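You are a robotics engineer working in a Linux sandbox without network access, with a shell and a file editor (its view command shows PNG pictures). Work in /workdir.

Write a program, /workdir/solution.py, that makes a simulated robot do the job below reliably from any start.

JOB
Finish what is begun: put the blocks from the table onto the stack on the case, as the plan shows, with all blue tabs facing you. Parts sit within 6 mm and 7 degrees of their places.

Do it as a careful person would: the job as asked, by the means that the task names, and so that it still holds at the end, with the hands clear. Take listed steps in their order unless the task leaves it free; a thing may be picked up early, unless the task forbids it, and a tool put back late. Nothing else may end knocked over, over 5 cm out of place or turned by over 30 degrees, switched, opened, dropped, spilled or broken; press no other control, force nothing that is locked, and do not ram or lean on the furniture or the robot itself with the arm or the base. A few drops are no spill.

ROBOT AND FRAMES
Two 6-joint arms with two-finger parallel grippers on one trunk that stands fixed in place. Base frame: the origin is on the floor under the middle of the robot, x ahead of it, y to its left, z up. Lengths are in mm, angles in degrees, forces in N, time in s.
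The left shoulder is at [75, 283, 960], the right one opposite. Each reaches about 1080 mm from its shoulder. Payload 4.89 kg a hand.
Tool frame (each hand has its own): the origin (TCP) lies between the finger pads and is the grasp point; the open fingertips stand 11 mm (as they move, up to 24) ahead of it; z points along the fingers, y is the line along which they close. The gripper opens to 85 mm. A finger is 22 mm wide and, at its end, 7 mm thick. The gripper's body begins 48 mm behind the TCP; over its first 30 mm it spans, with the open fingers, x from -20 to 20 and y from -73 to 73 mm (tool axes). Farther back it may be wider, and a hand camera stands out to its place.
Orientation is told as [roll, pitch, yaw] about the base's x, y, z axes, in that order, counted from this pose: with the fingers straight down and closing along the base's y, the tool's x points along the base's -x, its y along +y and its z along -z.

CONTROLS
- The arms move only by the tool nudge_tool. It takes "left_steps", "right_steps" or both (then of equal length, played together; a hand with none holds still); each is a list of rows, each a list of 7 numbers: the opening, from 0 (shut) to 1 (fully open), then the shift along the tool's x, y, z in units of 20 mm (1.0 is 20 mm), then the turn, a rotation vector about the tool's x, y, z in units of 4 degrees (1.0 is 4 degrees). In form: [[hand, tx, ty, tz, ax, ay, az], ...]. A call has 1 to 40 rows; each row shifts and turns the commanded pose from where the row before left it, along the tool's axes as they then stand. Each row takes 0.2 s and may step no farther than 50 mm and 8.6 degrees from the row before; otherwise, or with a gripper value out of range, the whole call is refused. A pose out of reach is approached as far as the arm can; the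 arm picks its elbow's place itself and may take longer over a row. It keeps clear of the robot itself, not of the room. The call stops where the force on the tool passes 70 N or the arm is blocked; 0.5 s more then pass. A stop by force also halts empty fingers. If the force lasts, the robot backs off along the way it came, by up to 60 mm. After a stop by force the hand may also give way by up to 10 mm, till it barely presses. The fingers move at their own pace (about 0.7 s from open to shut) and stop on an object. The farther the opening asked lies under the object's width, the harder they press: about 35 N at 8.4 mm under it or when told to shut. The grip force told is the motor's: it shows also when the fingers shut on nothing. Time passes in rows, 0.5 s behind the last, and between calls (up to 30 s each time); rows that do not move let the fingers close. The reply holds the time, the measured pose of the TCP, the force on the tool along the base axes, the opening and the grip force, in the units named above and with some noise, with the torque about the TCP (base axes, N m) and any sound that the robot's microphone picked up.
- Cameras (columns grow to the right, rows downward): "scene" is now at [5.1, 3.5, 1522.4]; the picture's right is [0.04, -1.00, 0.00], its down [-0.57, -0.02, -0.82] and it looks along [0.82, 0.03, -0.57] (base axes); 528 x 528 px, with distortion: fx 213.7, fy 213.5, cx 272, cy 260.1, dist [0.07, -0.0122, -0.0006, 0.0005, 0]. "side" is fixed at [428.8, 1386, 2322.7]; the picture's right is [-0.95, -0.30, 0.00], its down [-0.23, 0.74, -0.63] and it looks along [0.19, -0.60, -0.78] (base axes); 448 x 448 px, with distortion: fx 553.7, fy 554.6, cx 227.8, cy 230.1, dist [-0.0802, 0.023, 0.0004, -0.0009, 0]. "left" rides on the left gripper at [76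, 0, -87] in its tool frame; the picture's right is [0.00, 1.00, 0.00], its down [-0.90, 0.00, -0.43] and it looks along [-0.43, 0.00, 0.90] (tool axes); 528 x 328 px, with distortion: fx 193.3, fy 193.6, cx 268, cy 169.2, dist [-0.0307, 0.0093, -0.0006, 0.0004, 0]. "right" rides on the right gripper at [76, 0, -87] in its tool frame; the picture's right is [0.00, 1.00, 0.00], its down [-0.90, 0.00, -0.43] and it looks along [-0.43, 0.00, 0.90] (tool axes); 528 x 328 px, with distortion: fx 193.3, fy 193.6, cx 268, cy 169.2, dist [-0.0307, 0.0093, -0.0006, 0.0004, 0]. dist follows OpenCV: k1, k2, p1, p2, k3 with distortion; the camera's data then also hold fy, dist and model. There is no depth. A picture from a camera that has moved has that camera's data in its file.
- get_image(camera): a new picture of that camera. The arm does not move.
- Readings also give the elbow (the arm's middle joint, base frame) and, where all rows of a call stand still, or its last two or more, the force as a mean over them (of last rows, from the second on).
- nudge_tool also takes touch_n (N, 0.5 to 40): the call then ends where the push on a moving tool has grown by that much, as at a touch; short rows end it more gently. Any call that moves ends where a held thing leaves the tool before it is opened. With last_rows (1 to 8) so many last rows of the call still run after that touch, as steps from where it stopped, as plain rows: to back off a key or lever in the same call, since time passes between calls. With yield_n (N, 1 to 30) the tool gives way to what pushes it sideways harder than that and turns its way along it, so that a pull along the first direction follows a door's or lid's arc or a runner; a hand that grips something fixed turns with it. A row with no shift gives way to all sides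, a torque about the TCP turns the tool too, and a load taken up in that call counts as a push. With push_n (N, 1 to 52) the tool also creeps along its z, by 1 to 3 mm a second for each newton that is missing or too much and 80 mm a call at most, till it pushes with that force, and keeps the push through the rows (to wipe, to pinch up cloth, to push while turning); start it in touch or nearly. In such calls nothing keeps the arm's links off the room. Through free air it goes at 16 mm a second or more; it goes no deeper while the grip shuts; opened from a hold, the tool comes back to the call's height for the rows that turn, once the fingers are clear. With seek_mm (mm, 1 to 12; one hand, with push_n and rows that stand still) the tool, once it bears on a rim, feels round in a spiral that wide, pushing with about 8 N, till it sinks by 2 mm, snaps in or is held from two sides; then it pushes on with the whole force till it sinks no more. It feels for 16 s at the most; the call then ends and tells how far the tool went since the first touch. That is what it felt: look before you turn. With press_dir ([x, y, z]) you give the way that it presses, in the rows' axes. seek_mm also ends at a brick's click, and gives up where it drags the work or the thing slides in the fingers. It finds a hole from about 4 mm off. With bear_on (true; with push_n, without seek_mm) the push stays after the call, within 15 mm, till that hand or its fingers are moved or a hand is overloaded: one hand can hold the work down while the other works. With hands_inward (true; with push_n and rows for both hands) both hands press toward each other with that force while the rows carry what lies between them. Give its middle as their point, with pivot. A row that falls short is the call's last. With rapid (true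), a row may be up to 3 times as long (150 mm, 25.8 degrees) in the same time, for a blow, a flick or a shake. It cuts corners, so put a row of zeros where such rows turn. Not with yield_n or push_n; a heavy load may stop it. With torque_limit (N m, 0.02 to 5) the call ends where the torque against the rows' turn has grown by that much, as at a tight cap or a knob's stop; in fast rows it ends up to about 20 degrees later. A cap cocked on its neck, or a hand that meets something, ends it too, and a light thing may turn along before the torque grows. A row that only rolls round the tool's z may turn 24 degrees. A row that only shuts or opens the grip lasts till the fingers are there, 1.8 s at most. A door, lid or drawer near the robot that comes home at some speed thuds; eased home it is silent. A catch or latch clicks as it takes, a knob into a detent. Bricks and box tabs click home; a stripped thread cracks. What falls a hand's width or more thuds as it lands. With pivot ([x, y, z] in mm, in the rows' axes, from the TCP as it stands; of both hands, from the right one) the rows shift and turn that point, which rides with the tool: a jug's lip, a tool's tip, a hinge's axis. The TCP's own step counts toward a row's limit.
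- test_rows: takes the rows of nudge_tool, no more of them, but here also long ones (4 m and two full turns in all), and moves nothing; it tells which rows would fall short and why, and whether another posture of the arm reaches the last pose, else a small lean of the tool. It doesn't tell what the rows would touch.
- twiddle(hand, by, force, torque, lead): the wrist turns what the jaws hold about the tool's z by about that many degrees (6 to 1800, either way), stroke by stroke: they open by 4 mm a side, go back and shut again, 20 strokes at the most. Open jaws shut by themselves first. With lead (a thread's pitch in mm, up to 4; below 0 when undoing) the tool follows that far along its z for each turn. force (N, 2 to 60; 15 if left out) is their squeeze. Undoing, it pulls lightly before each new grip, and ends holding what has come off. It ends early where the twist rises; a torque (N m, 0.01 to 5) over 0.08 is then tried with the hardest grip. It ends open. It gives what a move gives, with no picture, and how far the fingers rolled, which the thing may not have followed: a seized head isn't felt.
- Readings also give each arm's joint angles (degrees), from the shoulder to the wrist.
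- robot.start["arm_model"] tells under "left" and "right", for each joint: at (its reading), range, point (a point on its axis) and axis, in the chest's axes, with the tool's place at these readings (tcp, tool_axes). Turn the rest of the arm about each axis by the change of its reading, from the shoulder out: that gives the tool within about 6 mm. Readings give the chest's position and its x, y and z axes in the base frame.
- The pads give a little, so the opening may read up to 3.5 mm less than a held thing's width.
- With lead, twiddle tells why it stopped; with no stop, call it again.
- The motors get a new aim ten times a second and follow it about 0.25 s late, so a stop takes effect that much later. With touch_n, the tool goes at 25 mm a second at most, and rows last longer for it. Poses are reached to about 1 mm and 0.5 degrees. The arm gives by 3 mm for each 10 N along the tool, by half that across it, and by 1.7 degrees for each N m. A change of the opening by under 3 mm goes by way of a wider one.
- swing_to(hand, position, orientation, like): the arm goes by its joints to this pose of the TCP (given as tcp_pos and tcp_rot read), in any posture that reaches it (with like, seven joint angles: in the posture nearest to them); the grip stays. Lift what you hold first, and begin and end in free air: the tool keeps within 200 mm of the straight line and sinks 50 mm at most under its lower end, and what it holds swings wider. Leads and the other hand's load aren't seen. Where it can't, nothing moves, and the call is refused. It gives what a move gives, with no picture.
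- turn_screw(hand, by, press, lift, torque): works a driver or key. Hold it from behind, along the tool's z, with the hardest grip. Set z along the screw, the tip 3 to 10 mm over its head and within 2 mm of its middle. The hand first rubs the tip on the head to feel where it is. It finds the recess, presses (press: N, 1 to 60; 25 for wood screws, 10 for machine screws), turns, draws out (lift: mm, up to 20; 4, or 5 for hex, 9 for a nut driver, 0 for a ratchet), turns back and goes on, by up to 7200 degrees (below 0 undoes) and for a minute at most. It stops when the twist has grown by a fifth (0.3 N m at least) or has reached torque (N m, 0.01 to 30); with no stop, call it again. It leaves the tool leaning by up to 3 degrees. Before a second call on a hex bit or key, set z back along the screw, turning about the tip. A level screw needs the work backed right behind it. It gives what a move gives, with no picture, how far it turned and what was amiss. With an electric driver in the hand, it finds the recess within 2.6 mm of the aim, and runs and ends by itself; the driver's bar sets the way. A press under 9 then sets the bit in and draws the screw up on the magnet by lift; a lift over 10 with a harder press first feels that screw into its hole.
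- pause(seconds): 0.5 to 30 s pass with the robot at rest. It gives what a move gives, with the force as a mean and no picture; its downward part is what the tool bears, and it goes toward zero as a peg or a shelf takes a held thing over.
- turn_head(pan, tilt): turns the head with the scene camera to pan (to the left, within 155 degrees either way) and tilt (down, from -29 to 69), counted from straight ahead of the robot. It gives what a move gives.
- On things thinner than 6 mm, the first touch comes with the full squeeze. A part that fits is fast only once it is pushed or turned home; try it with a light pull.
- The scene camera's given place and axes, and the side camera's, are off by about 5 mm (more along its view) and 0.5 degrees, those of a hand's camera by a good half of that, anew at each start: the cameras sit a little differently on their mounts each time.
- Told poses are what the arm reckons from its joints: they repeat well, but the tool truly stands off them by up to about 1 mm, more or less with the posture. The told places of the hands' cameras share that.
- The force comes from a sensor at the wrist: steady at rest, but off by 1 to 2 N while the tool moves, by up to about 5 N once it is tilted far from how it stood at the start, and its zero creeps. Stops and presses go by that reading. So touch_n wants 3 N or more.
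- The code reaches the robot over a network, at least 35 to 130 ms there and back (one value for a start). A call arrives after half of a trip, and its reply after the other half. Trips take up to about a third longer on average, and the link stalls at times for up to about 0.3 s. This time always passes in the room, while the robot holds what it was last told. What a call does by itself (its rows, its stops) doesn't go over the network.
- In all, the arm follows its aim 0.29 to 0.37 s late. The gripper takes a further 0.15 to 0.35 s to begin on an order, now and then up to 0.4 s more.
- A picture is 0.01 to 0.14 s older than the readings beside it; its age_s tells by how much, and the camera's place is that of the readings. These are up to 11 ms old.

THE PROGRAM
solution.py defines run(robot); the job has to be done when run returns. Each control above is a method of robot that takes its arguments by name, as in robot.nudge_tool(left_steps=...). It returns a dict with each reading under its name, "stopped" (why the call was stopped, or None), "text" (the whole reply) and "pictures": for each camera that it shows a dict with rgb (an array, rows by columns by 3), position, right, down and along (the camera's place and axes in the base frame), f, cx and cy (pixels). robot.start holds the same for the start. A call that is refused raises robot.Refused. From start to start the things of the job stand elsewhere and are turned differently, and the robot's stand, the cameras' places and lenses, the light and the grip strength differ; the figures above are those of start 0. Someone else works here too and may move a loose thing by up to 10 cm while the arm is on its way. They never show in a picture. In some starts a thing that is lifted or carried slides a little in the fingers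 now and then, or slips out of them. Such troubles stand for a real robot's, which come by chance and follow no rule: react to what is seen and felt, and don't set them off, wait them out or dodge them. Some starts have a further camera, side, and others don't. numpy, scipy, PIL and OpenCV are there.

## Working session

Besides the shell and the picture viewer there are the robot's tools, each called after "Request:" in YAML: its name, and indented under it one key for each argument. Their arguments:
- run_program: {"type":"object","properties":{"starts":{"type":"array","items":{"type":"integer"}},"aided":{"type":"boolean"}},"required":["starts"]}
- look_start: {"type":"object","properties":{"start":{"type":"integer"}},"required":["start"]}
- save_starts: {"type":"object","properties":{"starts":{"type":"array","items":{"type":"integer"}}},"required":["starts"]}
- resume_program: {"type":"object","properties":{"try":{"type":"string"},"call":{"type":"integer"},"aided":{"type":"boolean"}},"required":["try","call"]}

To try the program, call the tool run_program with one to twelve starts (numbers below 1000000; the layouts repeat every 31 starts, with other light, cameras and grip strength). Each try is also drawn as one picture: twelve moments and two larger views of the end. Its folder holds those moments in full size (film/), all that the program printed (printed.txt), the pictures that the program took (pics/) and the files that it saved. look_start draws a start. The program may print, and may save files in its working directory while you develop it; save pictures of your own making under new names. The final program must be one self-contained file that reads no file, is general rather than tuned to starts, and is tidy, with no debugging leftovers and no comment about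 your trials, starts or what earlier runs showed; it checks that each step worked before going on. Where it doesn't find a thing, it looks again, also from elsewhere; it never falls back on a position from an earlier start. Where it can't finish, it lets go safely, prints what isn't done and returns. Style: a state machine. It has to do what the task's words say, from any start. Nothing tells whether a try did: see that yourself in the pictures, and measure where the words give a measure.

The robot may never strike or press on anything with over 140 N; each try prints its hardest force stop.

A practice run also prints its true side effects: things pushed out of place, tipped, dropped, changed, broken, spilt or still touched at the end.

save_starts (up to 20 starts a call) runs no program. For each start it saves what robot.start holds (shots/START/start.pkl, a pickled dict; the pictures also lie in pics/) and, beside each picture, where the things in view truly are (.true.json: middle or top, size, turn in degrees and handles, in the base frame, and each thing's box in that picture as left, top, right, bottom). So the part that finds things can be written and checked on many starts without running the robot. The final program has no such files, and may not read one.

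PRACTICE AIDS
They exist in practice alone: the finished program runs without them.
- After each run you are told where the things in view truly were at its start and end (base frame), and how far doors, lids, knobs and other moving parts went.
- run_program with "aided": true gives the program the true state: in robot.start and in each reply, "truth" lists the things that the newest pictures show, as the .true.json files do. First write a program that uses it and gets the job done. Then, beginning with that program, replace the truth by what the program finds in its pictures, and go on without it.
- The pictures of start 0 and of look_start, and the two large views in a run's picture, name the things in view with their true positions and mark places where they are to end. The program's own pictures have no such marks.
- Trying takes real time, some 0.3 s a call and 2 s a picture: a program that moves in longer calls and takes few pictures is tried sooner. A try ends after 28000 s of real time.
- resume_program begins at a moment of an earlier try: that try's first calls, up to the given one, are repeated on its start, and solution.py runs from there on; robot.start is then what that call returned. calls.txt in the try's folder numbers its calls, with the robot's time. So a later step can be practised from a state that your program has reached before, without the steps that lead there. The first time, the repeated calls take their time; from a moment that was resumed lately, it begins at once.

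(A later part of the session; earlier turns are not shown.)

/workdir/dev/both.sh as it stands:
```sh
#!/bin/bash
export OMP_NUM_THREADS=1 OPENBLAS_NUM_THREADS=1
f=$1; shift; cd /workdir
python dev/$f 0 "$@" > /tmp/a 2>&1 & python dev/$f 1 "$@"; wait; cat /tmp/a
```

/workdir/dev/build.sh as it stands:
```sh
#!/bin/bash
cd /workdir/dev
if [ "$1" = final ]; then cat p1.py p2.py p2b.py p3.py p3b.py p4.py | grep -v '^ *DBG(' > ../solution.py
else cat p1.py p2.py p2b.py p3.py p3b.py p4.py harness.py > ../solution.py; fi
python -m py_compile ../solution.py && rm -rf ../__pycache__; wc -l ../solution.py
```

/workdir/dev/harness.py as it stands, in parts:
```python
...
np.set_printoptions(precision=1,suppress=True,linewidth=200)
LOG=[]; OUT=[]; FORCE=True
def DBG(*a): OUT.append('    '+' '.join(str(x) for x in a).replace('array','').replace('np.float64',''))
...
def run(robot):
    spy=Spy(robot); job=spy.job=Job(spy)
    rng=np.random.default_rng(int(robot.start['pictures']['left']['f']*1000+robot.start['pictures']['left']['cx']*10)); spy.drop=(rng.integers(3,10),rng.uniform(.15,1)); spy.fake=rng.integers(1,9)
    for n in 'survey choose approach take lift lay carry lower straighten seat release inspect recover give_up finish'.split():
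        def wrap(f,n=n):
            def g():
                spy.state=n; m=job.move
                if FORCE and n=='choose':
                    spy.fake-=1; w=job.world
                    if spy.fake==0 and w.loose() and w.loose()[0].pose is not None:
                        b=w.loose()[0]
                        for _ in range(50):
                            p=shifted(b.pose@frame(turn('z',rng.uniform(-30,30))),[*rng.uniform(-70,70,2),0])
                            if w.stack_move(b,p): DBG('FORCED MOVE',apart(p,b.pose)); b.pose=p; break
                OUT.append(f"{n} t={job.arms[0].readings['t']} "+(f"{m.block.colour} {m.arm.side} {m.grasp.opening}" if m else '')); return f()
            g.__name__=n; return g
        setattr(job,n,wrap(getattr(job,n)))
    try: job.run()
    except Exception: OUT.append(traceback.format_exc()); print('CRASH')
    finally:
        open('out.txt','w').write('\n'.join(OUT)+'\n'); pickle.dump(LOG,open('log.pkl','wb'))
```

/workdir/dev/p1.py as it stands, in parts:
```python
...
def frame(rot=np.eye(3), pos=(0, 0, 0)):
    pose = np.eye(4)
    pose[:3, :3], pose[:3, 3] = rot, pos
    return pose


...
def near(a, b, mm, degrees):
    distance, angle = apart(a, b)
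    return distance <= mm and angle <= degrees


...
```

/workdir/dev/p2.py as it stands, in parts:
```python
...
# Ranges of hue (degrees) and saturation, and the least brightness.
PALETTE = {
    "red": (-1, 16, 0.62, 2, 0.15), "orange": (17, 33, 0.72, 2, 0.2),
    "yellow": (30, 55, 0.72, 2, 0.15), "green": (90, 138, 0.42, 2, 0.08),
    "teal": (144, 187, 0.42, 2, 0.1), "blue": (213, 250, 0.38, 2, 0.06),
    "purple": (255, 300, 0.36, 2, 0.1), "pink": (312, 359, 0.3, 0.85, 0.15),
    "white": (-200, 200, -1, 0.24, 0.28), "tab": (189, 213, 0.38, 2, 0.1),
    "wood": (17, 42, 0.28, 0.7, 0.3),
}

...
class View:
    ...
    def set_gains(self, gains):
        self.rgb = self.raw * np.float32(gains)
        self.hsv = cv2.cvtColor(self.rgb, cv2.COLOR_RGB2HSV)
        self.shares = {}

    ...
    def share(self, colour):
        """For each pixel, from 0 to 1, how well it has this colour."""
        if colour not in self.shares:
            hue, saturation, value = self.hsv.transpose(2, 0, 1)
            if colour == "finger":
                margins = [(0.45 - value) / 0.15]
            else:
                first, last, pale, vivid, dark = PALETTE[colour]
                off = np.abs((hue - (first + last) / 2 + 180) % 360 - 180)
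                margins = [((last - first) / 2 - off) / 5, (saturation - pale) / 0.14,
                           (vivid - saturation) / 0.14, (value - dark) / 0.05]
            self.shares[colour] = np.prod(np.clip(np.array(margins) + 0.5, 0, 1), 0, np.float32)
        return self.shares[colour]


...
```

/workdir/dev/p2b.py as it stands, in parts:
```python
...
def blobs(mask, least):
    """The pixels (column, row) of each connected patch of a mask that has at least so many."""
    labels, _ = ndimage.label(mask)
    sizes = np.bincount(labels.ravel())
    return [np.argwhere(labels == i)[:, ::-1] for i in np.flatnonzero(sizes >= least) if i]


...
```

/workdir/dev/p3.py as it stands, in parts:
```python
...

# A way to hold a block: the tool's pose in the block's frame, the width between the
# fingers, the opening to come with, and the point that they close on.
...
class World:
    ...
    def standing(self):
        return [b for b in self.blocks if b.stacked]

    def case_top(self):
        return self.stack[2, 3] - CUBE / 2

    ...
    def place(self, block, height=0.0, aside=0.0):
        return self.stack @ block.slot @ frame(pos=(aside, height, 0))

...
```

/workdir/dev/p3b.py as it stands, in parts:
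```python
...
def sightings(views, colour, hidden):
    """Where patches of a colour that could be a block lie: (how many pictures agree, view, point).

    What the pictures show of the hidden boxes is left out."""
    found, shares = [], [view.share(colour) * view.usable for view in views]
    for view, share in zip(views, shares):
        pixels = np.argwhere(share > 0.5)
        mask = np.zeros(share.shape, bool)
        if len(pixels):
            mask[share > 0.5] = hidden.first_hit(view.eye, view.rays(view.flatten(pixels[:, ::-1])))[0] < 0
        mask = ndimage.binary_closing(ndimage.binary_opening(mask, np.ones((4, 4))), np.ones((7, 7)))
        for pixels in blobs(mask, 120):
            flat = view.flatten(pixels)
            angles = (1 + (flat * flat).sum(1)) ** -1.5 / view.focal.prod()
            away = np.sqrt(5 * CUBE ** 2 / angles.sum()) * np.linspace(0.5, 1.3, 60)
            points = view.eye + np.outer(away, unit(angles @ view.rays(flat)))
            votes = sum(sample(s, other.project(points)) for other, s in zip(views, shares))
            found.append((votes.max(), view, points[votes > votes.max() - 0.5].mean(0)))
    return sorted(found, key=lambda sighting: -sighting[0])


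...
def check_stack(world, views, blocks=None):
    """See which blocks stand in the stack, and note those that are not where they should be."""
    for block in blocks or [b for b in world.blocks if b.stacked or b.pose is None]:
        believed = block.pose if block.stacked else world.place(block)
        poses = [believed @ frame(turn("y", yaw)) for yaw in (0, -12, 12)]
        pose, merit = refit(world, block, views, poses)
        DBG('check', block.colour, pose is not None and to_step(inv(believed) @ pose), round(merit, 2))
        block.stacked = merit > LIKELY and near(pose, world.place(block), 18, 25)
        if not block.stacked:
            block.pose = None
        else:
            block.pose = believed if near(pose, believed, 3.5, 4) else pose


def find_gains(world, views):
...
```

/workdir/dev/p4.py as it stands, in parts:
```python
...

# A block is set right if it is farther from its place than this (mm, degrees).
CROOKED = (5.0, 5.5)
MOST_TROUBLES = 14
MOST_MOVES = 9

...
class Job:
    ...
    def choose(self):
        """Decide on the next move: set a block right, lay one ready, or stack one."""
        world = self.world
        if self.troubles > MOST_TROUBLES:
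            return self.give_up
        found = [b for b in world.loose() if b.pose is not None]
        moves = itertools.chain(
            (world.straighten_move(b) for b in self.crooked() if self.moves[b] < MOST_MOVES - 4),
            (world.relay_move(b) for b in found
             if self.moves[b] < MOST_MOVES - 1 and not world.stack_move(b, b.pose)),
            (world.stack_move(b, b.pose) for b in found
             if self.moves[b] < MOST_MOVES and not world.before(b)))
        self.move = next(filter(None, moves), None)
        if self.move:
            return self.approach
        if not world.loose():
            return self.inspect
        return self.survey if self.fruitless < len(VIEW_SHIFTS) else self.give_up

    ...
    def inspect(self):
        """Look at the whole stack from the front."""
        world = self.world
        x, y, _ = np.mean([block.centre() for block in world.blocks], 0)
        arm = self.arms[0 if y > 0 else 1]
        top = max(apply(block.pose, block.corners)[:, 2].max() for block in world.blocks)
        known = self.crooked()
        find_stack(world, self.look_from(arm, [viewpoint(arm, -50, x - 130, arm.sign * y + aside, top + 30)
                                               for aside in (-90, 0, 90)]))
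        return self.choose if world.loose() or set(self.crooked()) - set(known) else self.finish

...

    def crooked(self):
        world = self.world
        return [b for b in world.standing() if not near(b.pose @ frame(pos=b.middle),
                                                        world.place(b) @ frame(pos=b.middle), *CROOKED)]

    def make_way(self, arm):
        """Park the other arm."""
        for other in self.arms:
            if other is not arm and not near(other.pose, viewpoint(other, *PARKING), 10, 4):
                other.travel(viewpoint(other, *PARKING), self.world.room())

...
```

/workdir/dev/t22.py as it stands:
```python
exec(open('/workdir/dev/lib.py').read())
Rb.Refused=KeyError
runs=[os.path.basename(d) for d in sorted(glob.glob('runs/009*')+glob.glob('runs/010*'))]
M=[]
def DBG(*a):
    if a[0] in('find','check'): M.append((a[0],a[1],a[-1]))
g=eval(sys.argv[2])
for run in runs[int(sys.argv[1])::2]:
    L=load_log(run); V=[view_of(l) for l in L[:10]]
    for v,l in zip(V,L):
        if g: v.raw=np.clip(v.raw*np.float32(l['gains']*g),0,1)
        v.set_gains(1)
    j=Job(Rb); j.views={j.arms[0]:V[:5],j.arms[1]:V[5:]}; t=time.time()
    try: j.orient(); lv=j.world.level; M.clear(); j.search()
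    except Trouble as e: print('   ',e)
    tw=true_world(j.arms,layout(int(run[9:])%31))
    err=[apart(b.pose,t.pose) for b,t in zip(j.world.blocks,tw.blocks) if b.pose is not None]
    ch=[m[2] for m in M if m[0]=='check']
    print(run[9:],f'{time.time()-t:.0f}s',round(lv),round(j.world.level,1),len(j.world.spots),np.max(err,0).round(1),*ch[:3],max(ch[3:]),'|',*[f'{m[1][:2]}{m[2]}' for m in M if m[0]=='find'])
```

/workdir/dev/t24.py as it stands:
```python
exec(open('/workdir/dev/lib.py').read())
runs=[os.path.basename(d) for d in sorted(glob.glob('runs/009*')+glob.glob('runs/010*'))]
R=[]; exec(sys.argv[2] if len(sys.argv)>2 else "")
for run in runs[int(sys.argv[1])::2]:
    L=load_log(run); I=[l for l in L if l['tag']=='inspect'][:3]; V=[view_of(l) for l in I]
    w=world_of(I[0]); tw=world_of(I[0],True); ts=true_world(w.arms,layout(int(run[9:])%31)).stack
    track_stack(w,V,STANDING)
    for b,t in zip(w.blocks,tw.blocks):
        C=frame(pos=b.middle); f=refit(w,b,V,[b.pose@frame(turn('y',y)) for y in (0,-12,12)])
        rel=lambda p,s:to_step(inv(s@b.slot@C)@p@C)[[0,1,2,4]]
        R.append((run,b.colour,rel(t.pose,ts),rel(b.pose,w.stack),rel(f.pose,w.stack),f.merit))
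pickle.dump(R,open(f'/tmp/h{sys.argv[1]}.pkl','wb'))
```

View /workdir/view/a.png

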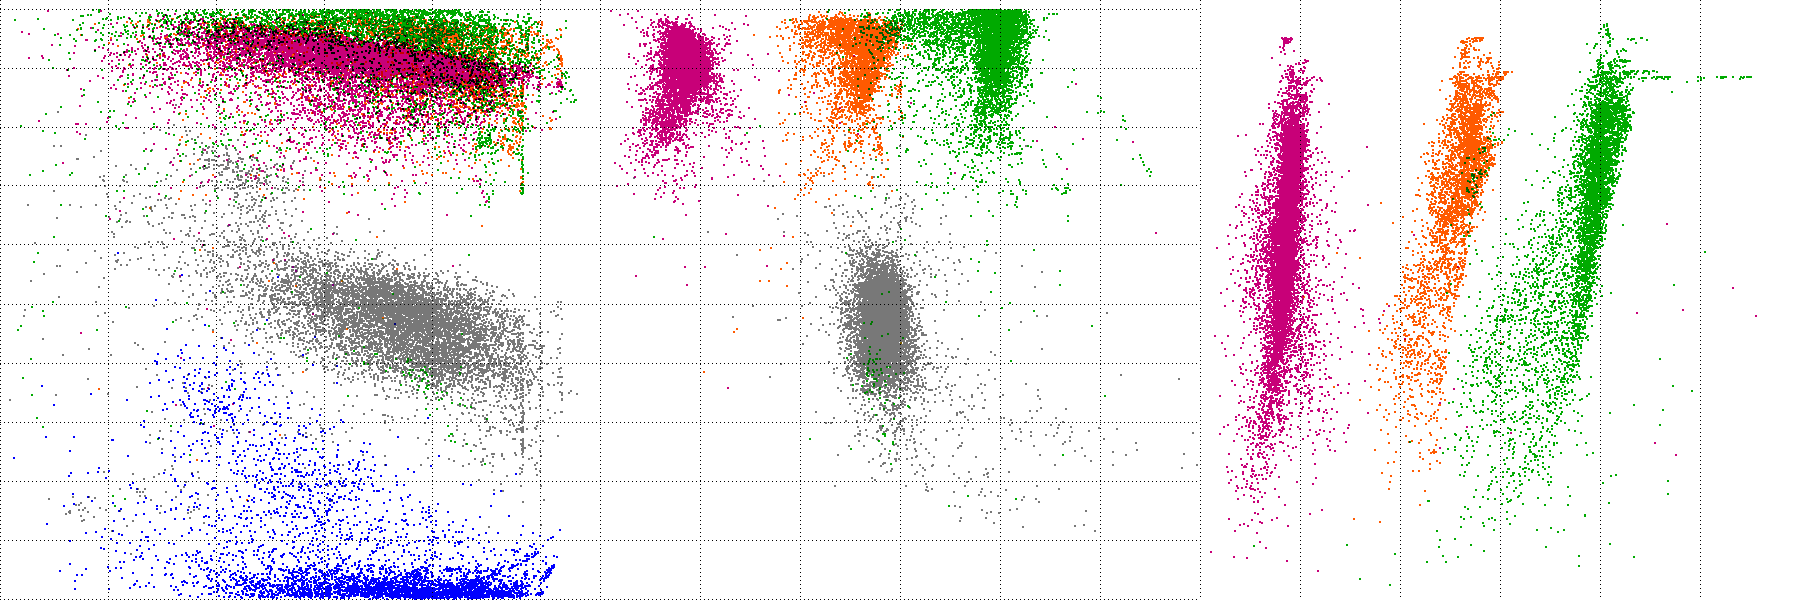

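```bash
cd /workdir/dev && python - <<'EOF'
s=open('p2.py').read()
a=s.index('PALETTE = {'); b=s.index('}',a)
s=s[:a]+'''PALETTE = {
    "red": (-3, 17, 0.6, 2, 0.15), "orange": (17, 31, 0.68, 2, 0.2),
    "yellow": (30, 56, 0.68, 2, 0.15), "green": (90, 138, 0.35, 2, 0.08),
    "teal": (144, 187, 0.35, 2, 0.1), "blue": (213, 250, 0.27, 2, 0.06),
    "purple": (255, 300, 0.32, 2, 0.1), "pink": (312, 359, 0.3, 0.85, 0.15),
    "white": (-200, 200, -1, 0.26, 0.28), "tab": (189, 213, 0.32, 2, 0.1),
    "wood": (17, 42, 0.28, 0.68, 0.3),
'''+s[b:]
s=s.replace('''        self.hsv = cv2.cvtColor(self.rgb, cv2.COLOR_RGB2HSV)
''','''        hue, saturation, value = cv2.split(cv2.cvtColor(self.rgb, cv2.COLOR_RGB2HSV))
        # Shade makes colours deeper and warm ones redder; that is taken out.
        shade = 0.7 - value
        self.hsv = hue + 16 * shade * (hue < 70), saturation - 0.3 * shade, value
''').replace("self.hsv.transpose(2, 0, 1)","self.hsv")
open('p2.py','w').write(s)
s=open('p3b.py').read()
s=s.replace('''        mask = ndimage.binary_closing(ndimage.binary_opening(mask, np.ones((4, 4))), np.ones((7, 7)))
        for pixels in blobs(mask, 120):
''','''        mask = ndimage.binary_opening(mask, np.ones((4, 4)))
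        mask |= (view.share("tab") > 0.5) & ndimage.binary_dilation(mask, iterations=10)
        for pixels in blobs(ndimage.binary_closing(mask, np.ones((7, 7))), 150):
''')
open('p3b.py','w').write(s)
EOF
cd ..; sed -i "s/glob.glob('runs\/010\*')/glob.glob('runs\/01[01]*')/" dev/t22.py dev/t24.py; time dev/both.sh t22.py None
```

```text
16 54s 743 741.0 868 [3.4 0.6] 0.71 0.71 0.7 0.15 | bl0.62 wh0.7 ye0.71 pi0.61 te0.69 re0.66 or0.69
100 50s 736 739.8 819 [2.7 1.7] 0.67 0.69 0.67 0.15 | bl0.64 wh0.66 ye0.65 pi0.62 te0.72 re0.7 or0.74
102 53s 751 741.9 848 [5.1 0.6] 0.74 0.75 0.73 0.15 | bl0.63 wh0.67 ye0.67 pi0.64 te0.67 re0.63 or0.68
104 52s 741 739.3 838 [5.3 1.4] 0.75 0.76 0.7 0.15 | bl0.69 wh0.7 ye0.7 pi0.67 te0.64 re0.68 or0.7
106 50s 738 738.5 892 [6.5 0.9] 0.8 0.77 0.8 0.15 | bl0.65 wh0.76 ye0.69 pi0.67 te0.73 re0.67 or0.72
108 57s 742 741.7 781 [3.3 0.5] 0.76 0.76 0.73 0.15 | bl0.68 wh0.8 ye0.76 pi0.67 te0.71 re0.67 or0.73
111 45s 728 739.5 788 [3.5 0.8] 0.72 0.71 0.72 0.17 | bl0.66 wh0.75 ye0.72 pi0.69 te0.73 re0.67 or0.72
113 46s 741 738.7 787 [3.7 0.6] 0.72 0.73 0.69 0.2 | bl0.67 wh0.74 ye0.71 pi0.68 te0.71 re0.64 or0.7
115 48s 746 738.2 865 [4.3 3.1] 0.8 0.83 0.79 0.15 | bl0.69 wh0.71 ye0.77 pi0.67 te0.74 re0.73 or0.8
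117 42s 749 740.3 783 [2.2 0.6] 0.74 0.76 0.74 0.15 | bl0.65 wh0.69 ye0.74 pi0.64 te0.73 re0.68 or0.66
119 46s 738 739.1 853 [4.5 1.9] 0.74 0.75 0.75 0.16 | bl0.62 wh0.71 ye0.68 pi0.64 te0.7 re0.62 or0.69
Still running in the background as job /tmp/bash_jobs.1000/56182d4d10af (pid 3712).
```

```bash
sleep 45; cat /tmp/a
```

```text
0 49s 747 741.2 822 [4.5 1.4] 0.72 0.69 0.7 0.17 | bl0.59 wh0.67 ye0.68 pi0.65 te0.72 re0.65 or0.72
3 47s 759 740.9 823 [3.5 0.9] 0.77 0.79 0.76 0.16 | bl0.67 wh0.76 ye0.74 pi0.73 te0.72 re0.68 or0.7
101 57s 738 739.6 854 [4.  0.6] 0.72 0.69 0.72 0.18 | bl0.69 wh0.72 ye0.73 pi0.67 te0.7 re0.64 or0.69
103 60s 731 738.4 870 [3.  0.4] 0.73 0.76 0.7 0.16 | bl0.64 wh0.69 ye0.74 pi0.71 te0.71 re0.68 or0.74
105 52s 747 739.9 850 [1.9 0.5] 0.75 0.78 0.72 0.14 | bl0.69 wh0.75 ye0.77 pi0.7 te0.71 re0.67 or0.77
107 75s 740 738.1 870 [4.6 1.4] 0.64 0.66 0.61 0.14 | bl0.6 wh0.69 ye0.63 pi0.7 te0.62 re0.55 re0.55 re0.55 or0.59
110 41s 750 741.3 756 [3.5 0.6] 0.77 0.77 0.76 0.16 | bl0.68 wh0.75 ye0.74 pi0.65 te0.74 re0.74 or0.78
112 48s 741 739.6 843 [5.4 0.5] 0.7 0.69 0.68 0.16 | bl0.6 wh0.59 ye0.61 pi0.65 te0.62 re0.63 or0.68
114 45s 735 738.0 901 [3.9 1.6] 0.77 0.79 0.74 0.16 | bl0.7 wh0.8 ye0.75 pi0.72 te0.69 re0.64 or0.67
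116 44s 743 739.6 780 [2.6 0.5] 0.7 0.71 0.71 0.15 | bl0.66 wh0.67 ye0.7 pi0.71 te0.68 re0.67 or0.67
118 41s 736 738.9 880 [4.5 1. ] 0.81 0.8 0.78 0.16 | bl0.71 wh0.74 ye0.75 pi0.69 te0.72 re0.7 or0.73
120 46s 749 741.6 823 [4.1 0.6] 0.71 0.72 0.7 0.18 | bl0.64 wh0.79 ye0.7 pi0.68 te0.7 re0.68 or0.69
```

View /workdir/runs/011_start120/film.png

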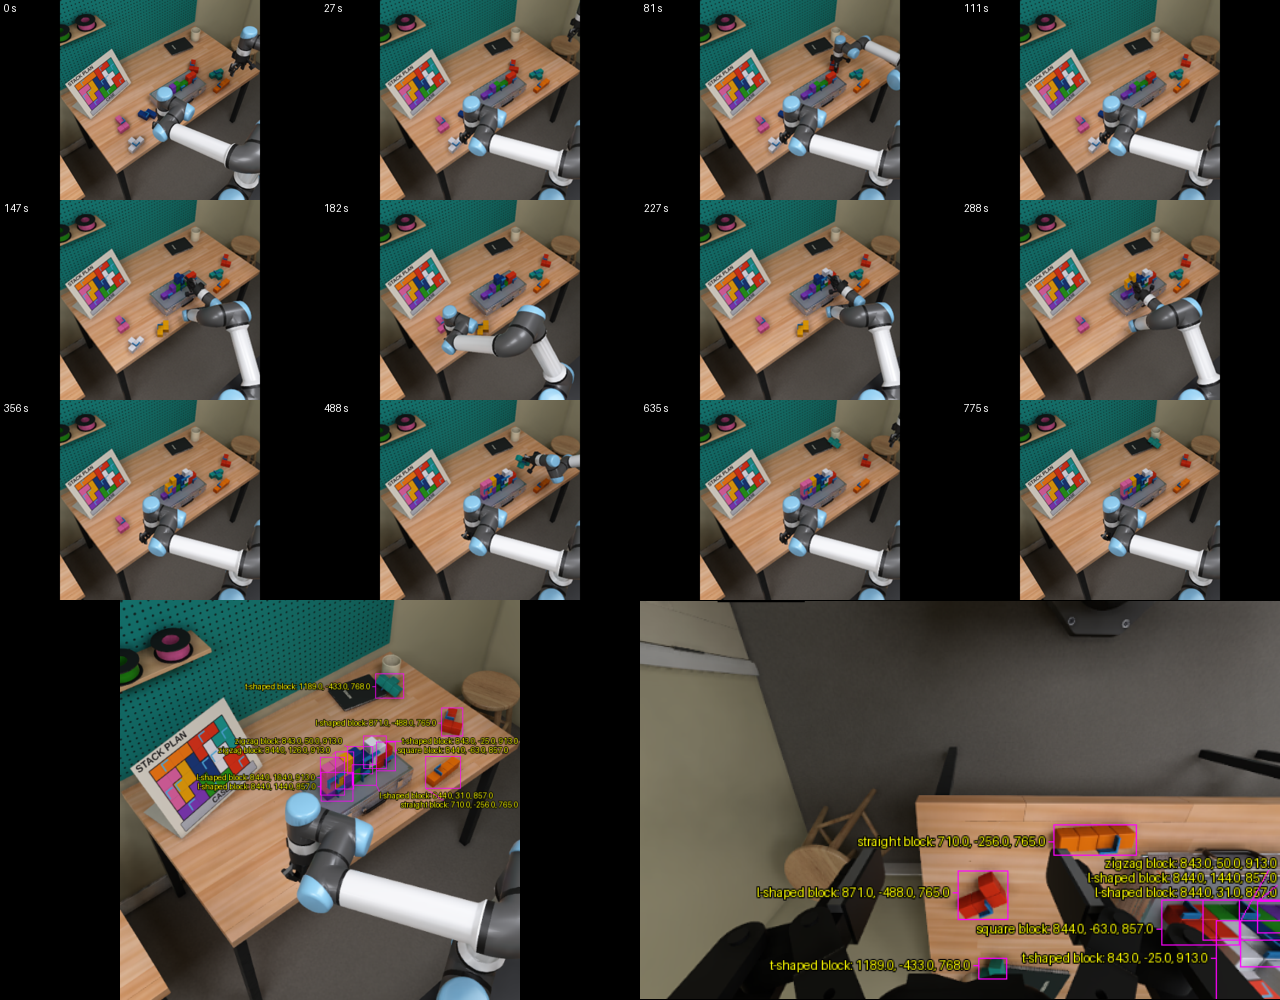

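```bash
cd /workdir/dev && python - <<'EOF'
s=open('p4.py').read()
a=s.index('    def crooked(self):'); b=s.index('    def make_way')
s=s[:a]+s[b:]
s=s.replace("for b in self.crooked()","for b in world.crooked()").replace("known = self.crooked()","known = world.crooked()").replace("set(self.crooked())","set(world.crooked())").replace("self.crooked()","self.world.crooked()")
s=s.replace('''# A block is set right if it is farther from its place than this (mm, degrees).
CROOKED = (5.0, 5.5)
''','''# How many troubles the job puts up with, and how often one block is handled at most.
''')
open('p4.py','w').write(s)
s=open('p3.py').read()
s=s.replace('''    def case_top(self):''','''    def crooked(self):
        return [b for b in self.standing() if not near(b.pose @ frame(pos=b.middle),
                                                       self.place(b) @ frame(pos=b.middle), *CROOKED)]

    def case_top(self):''')
s=s.replace('''# A way to hold a block:''','''# A block is set right if it is farther from its place than this (mm, degrees).
CROOKED = (4.8, 5.5)

# A way to hold a block:''')
open('p3.py','w').write(s)
s=open('p3b.py').read()
s=s.replace('''        else:
            block.pose = believed if near(pose, believed, 3.5, 4) else pose
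''','''        elif block in crooked or not near(pose, believed, 3.5, 4):
            block.pose = pose
        else:
            block.pose = believed
''').replace('''    for block in blocks or [b for b in world.blocks if b.stacked''','''    crooked = world.crooked()
    for block in blocks or [b for b in world.blocks if b.stacked''')
open('p3b.py','w').write(s)
s=open('harness.py').read()
s=s.replace("int(robot.start['pictures']['left']['f']*1000+robot.start['pictures']['left']['cx']*10)","int(np.sum(robot.start['pictures']['left']['rgb']))").replace('FORCE=True','FORCE=False')
open('harness.py','w').write(s)
EOF
./build.sh
```

```text
1714 ../solution.py
```

Request:
run_program:
  starts: [1201,1202,1203,1204,1205,1206,1207,1208,1210,1211,1213,1214]

```text
start 1201: the program ran to its end; ended at 613 s after 381 calls; force stops 0; side effects: none; picture: runs/012_start1201/film.png
truly, at the start (base frame, mm): square block middle [793.0, -63.0, 857.0], turned -90.0 degrees; l-shaped block middle [794.0, 31.0, 857.0], turned -90.0 degrees; l-shaped block middle [794.0, 143.0, 857.0], turned -90.0 degrees; zigzag block middle [743.0, 350.0, 765.0], turned -93.0 degrees; zigzag block middle [879.0, 344.0, 765.0], turned -103.0 degrees; t-shaped block middle [720.0, 516.0, 765.0], turned -55.0 degrees; l-shaped block middle [889.0, 478.0, 765.0], turned -84.0 degrees; t-shaped block middle [1008.0, -178.0, 765.0], turned -108.0 degrees; l-shaped block middle [909.0, -347.0, 765.0], turned 124.0 degrees; straight block middle [691.0, -237.0, 765.0], turned 103.0 degrees; small aluminium case middle [793.0, 50.0, 780.0], turned -90.0 degrees
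truly, at the end (base frame, mm): square block middle [794.0, -63.0, 857.0], turned -90.0 degrees; l-shaped block middle [794.0, 31.0, 857.0], turned -90.0 degrees; l-shaped block middle [794.0, 143.0, 857.0], turned -90.0 degrees; zigzag block middle [794.0, 126.0, 913.0], turned -90.0 degrees; zigzag block middle [795.0, 51.0, 913.0], turned -89.0 degrees; t-shaped block middle [794.0, -25.0, 913.0], turned -90.0 degrees; l-shaped block middle [796.0, 165.0, 913.0], turned -90.0 degrees; t-shaped block middle [793.0, -64.0, 950.0], turned -90.0 degrees; l-shaped block middle [794.0, -6.0, 968.0], turned -90.0 degrees; straight block middle [795.0, 126.0, 987.0], turned -90.0 degrees
The stack stands as the plan shows.

start 1202: the program ran to its end; ended at 593 s after 401 calls; force stops 0; side effects: none; picture: runs/012_start1202/film.png
truly, at the start (base frame, mm): square block middle [793.0, -113.0, 857.0], turned -90.0 degrees; l-shaped block middle [793.0, -19.0, 857.0], turned -90.0 degrees; l-shaped block middle [793.0, 94.0, 857.0], turned -90.0 degrees; zigzag block middle [671.0, 247.0, 765.0], turned -87.0 degrees; zigzag block middle [880.0, 284.0, 765.0], turned -8.0 degrees; t-shaped block middle [720.0, 419.0, 765.0], turned -45.0 degrees; l-shaped block middle [869.0, 452.0, 765.0], turned 131.0 degrees; t-shaped block middle [732.0, -290.0, 765.0], turned 161.0 degrees; l-shaped block middle [912.0, -412.0, 765.0], turned -88.0 degrees; straight block middle [634.0, -187.0, 765.0], turned -91.0 degrees; small aluminium case middle [793.0, 0.0, 780.0], turned -90.0 degrees
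truly, at the end (base frame, mm): square block middle [794.0, -113.0, 857.0], turned -90.0 degrees; l-shaped block middle [794.0, -18.0, 857.0], turned -90.0 degrees; l-shaped block middle [794.0, 94.0, 857.0], turned -90.0 degrees; zigzag block middle [798.0, 77.0, 913.0], turned -91.0 degrees; zigzag block middle [794.0, 2.0, 913.0], turned -91.0 degrees; t-shaped block middle [793.0, -75.0, 913.0], turned -91.0 degrees; l-shaped block middle [798.0, 115.0, 913.0], turned -92.0 degrees; t-shaped block middle [793.0, -113.0, 950.0], turned -91.0 degrees; l-shaped block middle [793.0, -57.0, 968.0], turned -92.0 degrees; straight block middle [798.0, 77.0, 987.0], turned -90.0 degrees
The stack stands as the plan shows.

start 1203: the program ran to its end; ended at 635 s after 395 calls; force stops 0; side effects: none; picture: runs/012_start1203/film.png
truly, at the start (base frame, mm): square block middle [793.0, -113.0, 857.0], turned -90.0 degrees; l-shaped block middle [793.0, -19.0, 857.0], turned -90.0 degrees; l-shaped block middle [793.0, 94.0, 857.0], turned -90.0 degrees; zigzag block middle [733.0, 335.0, 765.0], turned -86.0 degrees; zigzag block middle [885.0, 326.0, 765.0], turned 57.0 degrees; t-shaped block middle [702.0, 483.0, 765.0], turned 174.0 degrees; l-shaped block middle [839.0, 509.0, 765.0], turned 138.0 degrees; t-shaped block middle [869.0, -281.0, 765.0], turned -146.0 degrees; l-shaped block middle [968.0, -465.0, 765.0], turned -120.0 degrees; straight block middle [769.0, -365.0, 765.0], turned -92.0 degrees; small aluminium case middle [793.0, 0.0, 780.0], turned -90.0 degrees
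truly, at the end (base frame, mm): square block middle [793.0, -113.0, 857.0], turned -90.0 degrees; l-shaped block middle [794.0, -19.0, 857.0], turned -90.0 degrees; l-shaped block middle [794.0, 94.0, 857.0], turned -90.0 degrees; zigzag block middle [794.0, 76.0, 913.0], turned -91.0 degrees; zigzag block middle [794.0, 0.0, 913.0], turned -90.0 degrees; t-shaped block middle [793.0, -76.0, 913.0], turned -91.0 degrees; l-shaped block middle [794.0, 113.0, 913.0], turned -90.0 degrees; t-shaped block middle [792.0, -114.0, 950.0], turned -90.0 degrees; l-shaped block middle [794.0, -56.0, 968.0], turned -90.0 degrees; straight block middle [794.0, 76.0, 987.0], turned -90.0 degrees
The stack stands as the plan shows.

start 1204: the program ran to its end; ended at 591 s after 388 calls; force stops 0; side effects: none; picture: runs/012_start1204/film.png
truly, at the start (base frame, mm): square block middle [843.0, -163.0, 857.0], turned -90.0 degrees; l-shaped block middle [843.0, -69.0, 857.0], turned -90.0 degrees; l-shaped block middle [844.0, 43.0, 857.0], turned -90.0 degrees; zigzag block middle [761.0, 247.0, 765.0], turned -90.0 degrees; zigzag block middle [883.0, 239.0, 765.0], turned 7.0 degrees; t-shaped block middle [757.0, 382.0, 765.0], turned -125.0 degrees; l-shaped block middle [924.0, 423.0, 765.0], turned -89.0 degrees; t-shaped block middle [1083.0, -192.0, 765.0], turned 141.0 degrees; l-shaped block middle [946.0, -384.0, 765.0], turned 123.0 degrees; straight block middle [781.0, -428.0, 765.0], turned 68.0 degrees; small aluminium case middle [843.0, -50.0, 780.0], turned -90.0 degrees
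truly, at the end (base frame, mm): square block middle [844.0, -163.0, 857.0], turned -90.0 degrees; l-shaped block middle [844.0, -69.0, 857.0], turned -90.0 degrees; l-shaped block middle [844.0, 43.0, 857.0], turned -90.0 degrees; zigzag block middle [844.0, 26.0, 913.0], turned -90.0 degrees; zigzag block middle [844.0, -49.0, 913.0], turned -90.0 degrees; t-shaped block middle [844.0, -125.0, 913.0], turned -90.0 degrees; l-shaped block middle [842.0, 63.0, 913.0], turned -90.0 degrees; t-shaped block middle [842.0, -163.0, 950.0], turned -90.0 degrees; l-shaped block middle [842.0, -105.0, 968.0], turned -90.0 degrees; straight block middle [845.0, 27.0, 987.0], turned -89.0 degrees
The stack stands as the plan shows.

start 1205: the program ran to its end; ended at 600 s after 389 calls; force stops 0; side effects: none; picture: runs/012_start1205/film.png
truly, at the start (base frame, mm): square block middle [843.0, -63.0, 857.0], turned -90.0 degrees; l-shaped block middle [844.0, 31.0, 857.0], turned -90.0 degrees; l-shaped block middle [844.0, 143.0, 857.0], turned -90.0 degrees; zigzag block middle [688.0, 320.0, 765.0], turned -129.0 degrees; zigzag block middle [845.0, 333.0, 765.0], turned 109.0 degrees; t-shaped block middle [719.0, 531.0, 765.0], turned 13.0 degrees; l-shaped block middle [896.0, 523.0, 765.0], turned 94.0 degrees; t-shaped block middle [805.0, -314.0, 765.0], turned -10.0 degrees; l-shaped block middle [988.0, -242.0, 765.0], turned -52.0 degrees; straight block middle [710.0, -257.0, 765.0], turned -86.0 degrees
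truly, at the end (base frame, mm): square block middle [844.0, -63.0, 857.0], turned -90.0 degrees; l-shaped block middle [844.0, 31.0, 857.0], turned -90.0 degrees; l-shaped block middle [844.0, 143.0, 857.0], turned -90.0 degrees; zigzag block middle [844.0, 127.0, 913.0], turned -91.0 degrees; zigzag block middle [843.0, 50.0, 913.0], turned -90.0 degrees; t-shaped block middle [844.0, -25.0, 913.0], turned -90.0 degrees; l-shaped block middle [844.0, 165.0, 913.0], turned -91.0 degrees; t-shaped block middle [842.0, -64.0, 950.0], turned -89.0 degrees; l-shaped block middle [844.0, -7.0, 968.0], turned -91.0 degrees; straight block middle [844.0, 126.0, 987.0], turned -90.0 degrees
The stack stands as the plan shows.

start 1206: the program ran to its end; ended at 594 s after 370 calls; force stops 0; side effects: none; picture: runs/012_start1206/film.png
truly, at the start (base frame, mm): square block middle [793.0, -113.0, 857.0], turned -90.0 degrees; l-shaped block middle [793.0, -19.0, 857.0], turned -90.0 degrees; l-shaped block middle [794.0, 93.0, 857.0], turned -90.0 degrees; zigzag block middle [668.0, 276.0, 765.0], turned -85.0 degrees; zigzag block middle [910.0, 285.0, 765.0], turned -77.0 degrees; t-shaped block middle [731.0, 403.0, 765.0], turned 18.0 degrees; l-shaped block middle [905.0, 467.0, 765.0], turned 177.0 degrees; t-shaped block middle [911.0, -299.0, 765.0], turned -77.0 degrees; l-shaped block middle [936.0, -441.0, 765.0], turned -110.0 degrees; straight block middle [767.0, -297.0, 765.0], turned 121.0 degrees; small aluminium case middle [793.0, 0.0, 780.0], turned -90.0 degrees
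truly, at the end (base frame, mm): square block middle [794.0, -113.0, 857.0], turned -90.0 degrees; l-shaped block middle [794.0, -19.0, 857.0], turned -90.0 degrees; l-shaped block middle [794.0, 93.0, 857.0], turned -90.0 degrees; zigzag block middle [793.0, 75.0, 913.0], turned -91.0 degrees; zigzag block middle [793.0, 0.0, 913.0], turned -90.0 degrees; t-shaped block middle [793.0, -76.0, 913.0], turned -90.0 degrees; l-shaped block middle [793.0, 114.0, 913.0], turned -91.0 degrees; t-shaped block middle [793.0, -115.0, 950.0], turned -90.0 degrees; l-shaped block middle [795.0, -58.0, 968.0], turned -90.0 degrees; straight block middle [794.0, 76.0, 987.0], turned -90.0 degrees
The stack stands as the plan shows.

start 1207: the program ran to its end; ended at 749 s after 478 calls; force stops 0; side effects: none; picture: runs/012_start1207/film.png
truly, at the start (base frame, mm): square block middle [843.0, -163.0, 857.0], turned -90.0 degrees; l-shaped block middle [843.0, -69.0, 857.0], turned -90.0 degrees; l-shaped block middle [844.0, 43.0, 857.0], turned -90.0 degrees; zigzag block middle [781.0, 265.0, 765.0], turned -85.0 degrees; zigzag block middle [944.0, 218.0, 765.0], turned -108.0 degrees; t-shaped block middle [739.0, 411.0, 765.0], turned 125.0 degrees; l-shaped block middle [872.0, 494.0, 765.0], turned 177.0 degrees; t-shaped block middle [1034.0, -498.0, 765.0], turned -68.0 degrees; l-shaped block middle [791.0, -519.0, 765.0], turned -17.0 degrees; straight block middle [941.0, -308.0, 765.0], turned 151.0 degrees; small aluminium case middle [843.0, -50.0, 780.0], turned -90.0 degrees
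truly, at the end (base frame, mm): square block middle [843.0, -163.0, 857.0], turned -90.0 degrees; l-shaped block middle [844.0, -69.0, 857.0], turned -90.0 degrees; l-shaped block middle [844.0, 43.0, 857.0], turned -90.0 degrees; zigzag block middle [844.0, 26.0, 913.0], turned -90.0 degrees; zigzag block middle [844.0, -50.0, 913.0], turned -89.0 degrees; t-shaped block middle [845.0, -126.0, 913.0], turned -91.0 degrees; l-shaped block middle [845.0, 64.0, 913.0], turned -90.0 degrees; t-shaped block middle [843.0, -164.0, 950.0], turned -90.0 degrees; l-shaped block middle [843.0, -106.0, 968.0], turned -91.0 degrees; straight block middle [846.0, 26.0, 987.0], turned -90.0 degrees
lower: the red block of column 6, row 5 does not go into its place
The stack stands as the plan shows.

start 1208: the program ran to its end; ended at 667 s after 434 calls; force stops 0; side effects: none; picture: runs/012_start1208/film.png
truly, at the start (base frame, mm): square block middle [793.0, -213.0, 857.0], turned -90.0 degrees; l-shaped block middle [793.0, -119.0, 857.0], turned -90.0 degrees; l-shaped block middle [793.0, -7.0, 857.0], turned -90.0 degrees; zigzag block middle [798.0, 165.0, 765.0], turned -81.0 degrees; zigzag block middle [930.0, 191.0, 765.0], turned 169.0 degrees; t-shaped block middle [711.0, 287.0, 765.0], turned -95.0 degrees; l-shaped block middle [922.0, 397.0, 765.0], turned 78.0 degrees; t-shaped block middle [705.0, -424.0, 765.0], turned 61.0 degrees; l-shaped block middle [853.0, -412.0, 765.0], turned 85.0 degrees; straight block middle [637.0, -246.0, 765.0], turned -93.0 degrees; small aluminium case middle [793.0, -100.0, 780.0], turned -90.0 degrees
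truly, at the end (base frame, mm): square block middle [793.0, -213.0, 857.0], turned -90.0 degrees; l-shaped block middle [794.0, -119.0, 857.0], turned -90.0 degrees; l-shaped block middle [794.0, -6.0, 857.0], turned -90.0 degrees; zigzag block middle [794.0, -22.0, 913.0], turned -91.0 degrees; zigzag block middle [794.0, -100.0, 913.0], turned -91.0 degrees; t-shaped block middle [794.0, -175.0, 913.0], turned -90.0 degrees; l-shaped block middle [794.0, 15.0, 913.0], turned -90.0 degrees; t-shaped block middle [793.0, -214.0, 950.0], turned -90.0 degrees; l-shaped block middle [792.0, -156.0, 968.0], turned -91.0 degrees; straight block middle [795.0, -24.0, 987.0], turned -90.0 degrees
lower: the red block of column 6, row 5 does not go into its place
The stack stands as the plan shows.

start 1210: the program ran to its end; ended at 620 s after 399 calls; force stops 0; side effects: none; picture: runs/012_start1210/film.png
truly, at the start (base frame, mm): square block middle [793.0, -63.0, 857.0], turned -90.0 degrees; l-shaped block middle [794.0, 31.0, 857.0], turned -90.0 degrees; l-shaped block middle [794.0, 143.0, 857.0], turned -90.0 degrees; zigzag block middle [725.0, 307.0, 765.0], turned -83.0 degrees; zigzag block middle [932.0, 301.0, 765.0], turned -81.0 degrees; t-shaped block middle [746.0, 480.0, 765.0], turned 54.0 degrees; l-shaped block middle [933.0, 499.0, 765.0], turned -77.0 degrees; t-shaped block middle [813.0, -221.0, 765.0], turned 167.0 degrees; l-shaped block middle [991.0, -237.0, 765.0], turned -178.0 degrees; straight block middle [683.0, -350.0, 765.0], turned 50.0 degrees; small aluminium case middle [793.0, 50.0, 780.0], turned -90.0 degrees
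truly, at the end (base frame, mm): square block middle [794.0, -63.0, 857.0], turned -90.0 degrees; l-shaped block middle [794.0, 31.0, 857.0], turned -90.0 degrees; l-shaped block middle [794.0, 143.0, 857.0], turned -90.0 degrees; zigzag block middle [793.0, 126.0, 913.0], turned -90.0 degrees; zigzag block middle [794.0, 49.0, 913.0], turned -90.0 degrees; t-shaped block middle [794.0, -26.0, 913.0], turned -90.0 degrees; l-shaped block middle [794.0, 163.0, 913.0], turned -90.0 degrees; t-shaped block middle [791.0, -64.0, 950.0], turned -89.0 degrees; l-shaped block middle [793.0, -8.0, 968.0], turned -89.0 degrees; straight block middle [794.0, 125.0, 987.0], turned -90.0 degrees
The stack stands as the plan shows.

start 1211: the program ran to its end; ended at 624 s after 376 calls; force stops 0; side effects: none; picture: runs/012_start1211/film.png
truly, at the start (base frame, mm): square block middle [793.0, -313.0, 857.0], turned -90.0 degrees; l-shaped block middle [793.0, -219.0, 857.0], turned -90.0 degrees; l-shaped block middle [793.0, -107.0, 857.0], turned -90.0 degrees; zigzag block middle [885.0, 113.0, 765.0], turned 64.0 degrees; zigzag block middle [753.0, 318.0, 765.0], turned 27.0 degrees; t-shaped block middle [740.0, 163.0, 765.0], turned -168.0 degrees; l-shaped block middle [919.0, 280.0, 765.0], turned 117.0 degrees; t-shaped block middle [849.0, -549.0, 765.0], turned -120.0 degrees; l-shaped block middle [1037.0, -366.0, 765.0], turned 75.0 degrees; straight block middle [669.0, -538.0, 765.0], turned 87.0 degrees; small aluminium case middle [793.0, -200.0, 780.0], turned -90.0 degrees
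truly, at the end (base frame, mm): square block middle [793.0, -313.0, 857.0], turned -90.0 degrees; l-shaped block middle [793.0, -218.0, 857.0], turned -90.0 degrees; l-shaped block middle [794.0, -106.0, 857.0], turned -90.0 degrees; zigzag block middle [794.0, -122.0, 913.0], turned -91.0 degrees; zigzag block middle [792.0, -199.0, 913.0], turned -91.0 degrees; t-shaped block middle [794.0, -274.0, 913.0], turned -91.0 degrees; l-shaped block middle [795.0, -85.0, 913.0], turned -91.0 degrees; t-shaped block middle [793.0, -313.0, 950.0], turned -90.0 degrees; l-shaped block middle [794.0, -255.0, 968.0], turned -90.0 degrees; straight block middle [795.0, -122.0, 987.0], turned -90.0 degrees
The stack stands as the plan shows.

start 1213: the program ran to its end; ended at 616 s after 375 calls; force stops 0; side effects: none; picture: runs/012_start1213/film.png
truly, at the start (base frame, mm): square block middle [793.0, -213.0, 857.0], turned -90.0 degrees; l-shaped block middle [793.0, -119.0, 857.0], turned -90.0 degrees; l-shaped block middle [793.0, -6.0, 857.0], turned -90.0 degrees; zigzag block middle [702.0, 172.0, 765.0], turned -165.0 degrees; zigzag block middle [853.0, 191.0, 765.0], turned -48.0 degrees; t-shaped block middle [669.0, 336.0, 765.0], turned 172.0 degrees; l-shaped block middle [914.0, 410.0, 765.0], turned 165.0 degrees; t-shaped block middle [959.0, -371.0, 765.0], turned 178.0 degrees; l-shaped block middle [770.0, -465.0, 765.0], turned 52.0 degrees; straight block middle [642.0, -238.0, 765.0], turned 81.0 degrees; small aluminium case middle [793.0, -100.0, 780.0], turned -90.0 degrees
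truly, at the end (base frame, mm): square block middle [794.0, -213.0, 857.0], turned -90.0 degrees; l-shaped block middle [794.0, -119.0, 857.0], turned -90.0 degrees; l-shaped block middle [794.0, -6.0, 857.0], turned -90.0 degrees; zigzag block middle [792.0, -24.0, 913.0], turned -91.0 degrees; zigzag block middle [795.0, -99.0, 913.0], turned -90.0 degrees; t-shaped block middle [794.0, -176.0, 913.0], turned -89.0 degrees; l-shaped block middle [794.0, 14.0, 913.0], turned -90.0 degrees; t-shaped block middle [792.0, -215.0, 950.0], turned -91.0 degrees; l-shaped block middle [794.0, -157.0, 968.0], turned -89.0 degrees; straight block middle [794.0, -25.0, 987.0], turned -90.0 degrees
The stack stands as the plan shows.

start 1214: the program ran to its end; ended at 566 s after 380 calls; force stops 0; side effects: none; picture: runs/012_start1214/film.png
truly, at the start (base frame, mm): square block middle [793.0, -113.0, 857.0], turned -90.0 degrees; l-shaped block middle [793.0, -19.0, 857.0], turned -90.0 degrees; l-shaped block middle [794.0, 93.0, 857.0], turned -90.0 degrees; zigzag block middle [702.0, 316.0, 765.0], turned 86.0 degrees; zigzag block middle [899.0, 281.0, 765.0], turned -114.0 degrees; t-shaped block middle [747.0, 444.0, 765.0], turned -76.0 degrees; l-shaped block middle [884.0, 414.0, 765.0], turned -175.0 degrees; t-shaped block middle [800.0, -278.0, 765.0], turned 125.0 degrees; l-shaped block middle [940.0, -437.0, 765.0], turned -4.0 degrees; straight block middle [668.0, -309.0, 765.0], turned -79.0 degrees; small aluminium case middle [793.0, 0.0, 780.0], turned -90.0 degrees
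truly, at the end (base frame, mm): square block middle [794.0, -113.0, 857.0], turned -91.0 degrees; l-shaped block middle [794.0, -19.0, 857.0], turned -90.0 degrees; l-shaped block middle [794.0, 93.0, 857.0], turned -90.0 degrees; zigzag block middle [795.0, 75.0, 913.0], turned -92.0 degrees; zigzag block middle [793.0, 0.0, 913.0], turned -91.0 degrees; t-shaped block middle [793.0, -76.0, 913.0], turned -91.0 degrees; l-shaped block middle [795.0, 113.0, 913.0], turned -91.0 degrees; t-shaped block middle [794.0, -115.0, 950.0], turned -91.0 degrees; l-shaped block middle [795.0, -57.0, 968.0], turned -90.0 degrees; straight block middle [795.0, 77.0, 987.0], turned -90.0 degrees
The stack stands as the plan shows.
```

```bash
cd /workdir; grep -c "^straighten" runs/012*/out.txt | grep -v ":0"; grep -c "^inspect" runs/012*/out.txt | grep -v ":1"; awk '/^approach.*yellow/{f=1} f' runs/012_start1202/out.txt | grep -v "pic \|^choose\|^take\|^carry\|^seat" | awk '!/nudge/ || /touch|push|heard/' | sed 's/  */ /g; s/, /,/g; s/-0\. /0 /g' | cut -c1-150
```

```text
approach t=233.1 yellow left 18.0
 sight yellow [ 1.7 0.5 -0.5 0 0. -0.1] 0.81
lift t=248.0 yellow left 18.0
 hold (([-0.1,-0.2,1.4,0 ,0. ,0 ]),(0.78)) (([-0.2,-0.2,1.4,0 ,0.2,0 ]),(0.78))
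lower t=256.8 yellow left 18.0
 hold (([0 ,0.2,-0.2,0. ,0. ,0. ]),(0.73)) (([-0.3,0.3,-0.3,0. ,0.7,0. ]),(0.73))
 track [ 0.2 -2.5 -1.2 0. 0 0 ] 0.72
 hold (([ 0.2,-0.1,0.5,0 ,0. ,0 ]),(0.73)) (([-0.2,0 ,0.2,0 ,0.8,0 ]),(0.73))
 track [ 0.6 0.9 0.1 0 0 0. ] 0.61
 hold (([-0.1,0.1,-0.3,0 ,0. ,0 ]),(0.74)) (([-0.5,0.1,-0.4,0 ,0.9,0. ]),(0.75))
 track [ 0.1 -0.2 -0.8 0 0 0 ] 0.53
release t=293.0 yellow left 18.0
 track [-0.1 0.4 0 0. 0 0. ] 0.56
 check yellow [ 0.1 0. -0.3 0 -0.6 0 ] 0.75
approach t=297.5 pink left 18.0
 sight pink [-0.8 -0.7 -0.6 0 0. -0.2] 0.84
lift t=312.5 pink left 18.0
 hold (([ 0.1,-0.3,0.1,0 ,0. ,0 ]),(0.8)) (([-0.3,-0.3,-0.3,0 ,1. ,0 ]),(0.82))
lower t=323.1 pink left 18.0
 hold (([-0.2,0.2,0.3,0 ,0. ,0 ]),(0.72)) (([-0.2,0.2,0.3,0 ,0.1,0 ]),(0.72))
 track [-0.2 0.1 0.3 0 0. 0. ] 0.73
 hold (([-0.1,-0.1,-0.1,0 ,0 ,0 ]),(0.71)) (([-0.1,-0.1,-0.1,0 ,-0.1,0 ]),(0.71))
 track [ 0.2 0 0.3 0 0. 0. ] 0.72
 hold (([ 0.,-0.,-0.,-0.,0.,-0.]),(0.69)) (([ 0. ,0 ,0. ,0 ,0.1,0 ]),(0.7))
 track [ 0. -0.5 -0.4 0 0 0. ] 0.71
release t=359.6 pink left 18.0
 track [ 0.3 -0.1 -0.3 0. 0 0. ] 0.68
 check pink [-0.2 0.3 -1.7 0. -1. 0 ] 0.79
approach t=364.1 teal right 18.0
 sight teal [-2.5 -1.8 0.4 0 0. -0.1] 0.75
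lift t=382.9 teal right 18.0
 hold (([ 0.4,-0.1,0.5,0. ,0. ,0. ]),(0.65)) (([ 0.3,-0.1,0.5,0. ,0.7,0. ]),(0.67))
lower t=397.1 teal right 18.0
 hold (([-0.5,0.1,0.5,0 ,0 ,0. ]),(0.63)) (([-0.1,0.1,0. ,0 ,-1.1,0. ]),(0.65))
 track [-1. -0.6 1.5 0. 0. 0. ] 0.64
 hold (([-0.2,0.1,0. ,0 ,0 ,0. ]),(0.63)) (([ 0.1,0.1,0 ,0 ,-0.8,0. ]),(0.64))
 track [ 0. 0.8 0.6 0 0. 0. ] 0.57
release t=430.8 teal right 18.0
 track [-0.3 0.1 0.4 0. 0. 0. ] 0.63
 check teal [-1.2 0.2 1.3 0 0.6 0 ] 0.6
approach t=435.4 red right 18.0
 sight red [-0.9 2.5 0.4 0. 0. 0.5] 0.81
lift t=448.9 red right 18.0
 hold (([ 0.5,-0.2,0.9,0 ,0. ,0. ]),(0.79)) (([ 0.5,-0.2,0.7,0 ,0.3,0. ]),(0.8))
lower t=459.9 red right 18.0
 hold (([-0.4,0.2,0.4,0 ,0 ,0. ]),(0.77)) (([-0.2,0.2,0.4,0 ,-0.5,0. ]),(0.78))
 track [ 0.2 -0.3 0.1 0. 0. 0. ] 0.55
 hold (([ 0.1,0. ,-0.2,0. ,0 ,0 ]),(0.77)) (([ 0.3,0 ,0.1,0 ,-0.9,0. ]),(0.77))
 track [ 0.2 0.1 -0.5 0 0. 0. ] 0.52
release t=497.1 red right 18.0
 track [ 0. 0. -0.2 0 0. 0. ] 0.59
 check red [ 0.3 -0.3 -0.8 0. -0.7 0 ] 0.73
approach t=501.8 orange right 18.0
 sight orange [ 1.4 0.2 1. 0. 0 -0.2] 0.84
lift t=517.1 orange right 18.0
 hold (([-0.2,0.2,1.5,0 ,0 ,0. ]),(0.8)) (([0 ,0.2,1. ,0 ,-0.7,0. ]),(0.81))
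lower t=528.8 orange right 18.0
 hold (([-1.8,0. ,-3.4,0. ,0. ,0. ]),(0.74)) (([-2.1,0.1,-2. ,0. ,2.4,0. ]),(0.83))
 track [ 0.5 -2.2 -1.9 0. 0 0. ] 0.63
 hold (([ 0. ,0.1,0 ,0 ,0 ,0. ]),(0.8)) (([ 0. ,0.2,0. ,0 ,0.1,0. ]),(0.8))
 track [0.5 1.2 1. 0. 0. 0. ] 0.62
release t=559.8 orange right 18.0
 track [ 0.2 -0.1 -0.3 0. 0 0. ] 0.62
 check orange [ 0.1 -0.3 -0.9 0 -0.3 0.1] 0.81
inspect t=564.1 
 track [-0.9 2.1 -0.7 0. -0.4 0 ] 0.64
 check green [-1.1 1. 1.9 0 0.9 0. ] 0.78
 check purple [ 0.2 1.3 0.7 0 0. 0. ] 0.72
 check red [ 0.1 -0.7 -1.5 0. 0.9 0 ] 0.75
 check blue [-0.8 1.1 0.6 0 0.6 0. ] 0.69
 check white [-0.5 0.6 1.3 0 0 -0.1] 0.8
 check yellow [-0.4 0.5 -0.3 0 0.4 0 ] 0.77
 check pink [ 0.3 0.2 0.8 0. -0.7 0 ] 0.73
 check teal [-1. 0.4 0.3 0 1.1 0 ] 0.67
 check red [ 0.6 0.2 0. 0 -0.5 0 ] 0.78
 check orange [ 0.5 -0.6 -0.6 0 0.5 -0.1] 0.77
finish t=581.8 
!! The stack stands as the plan shows.
```

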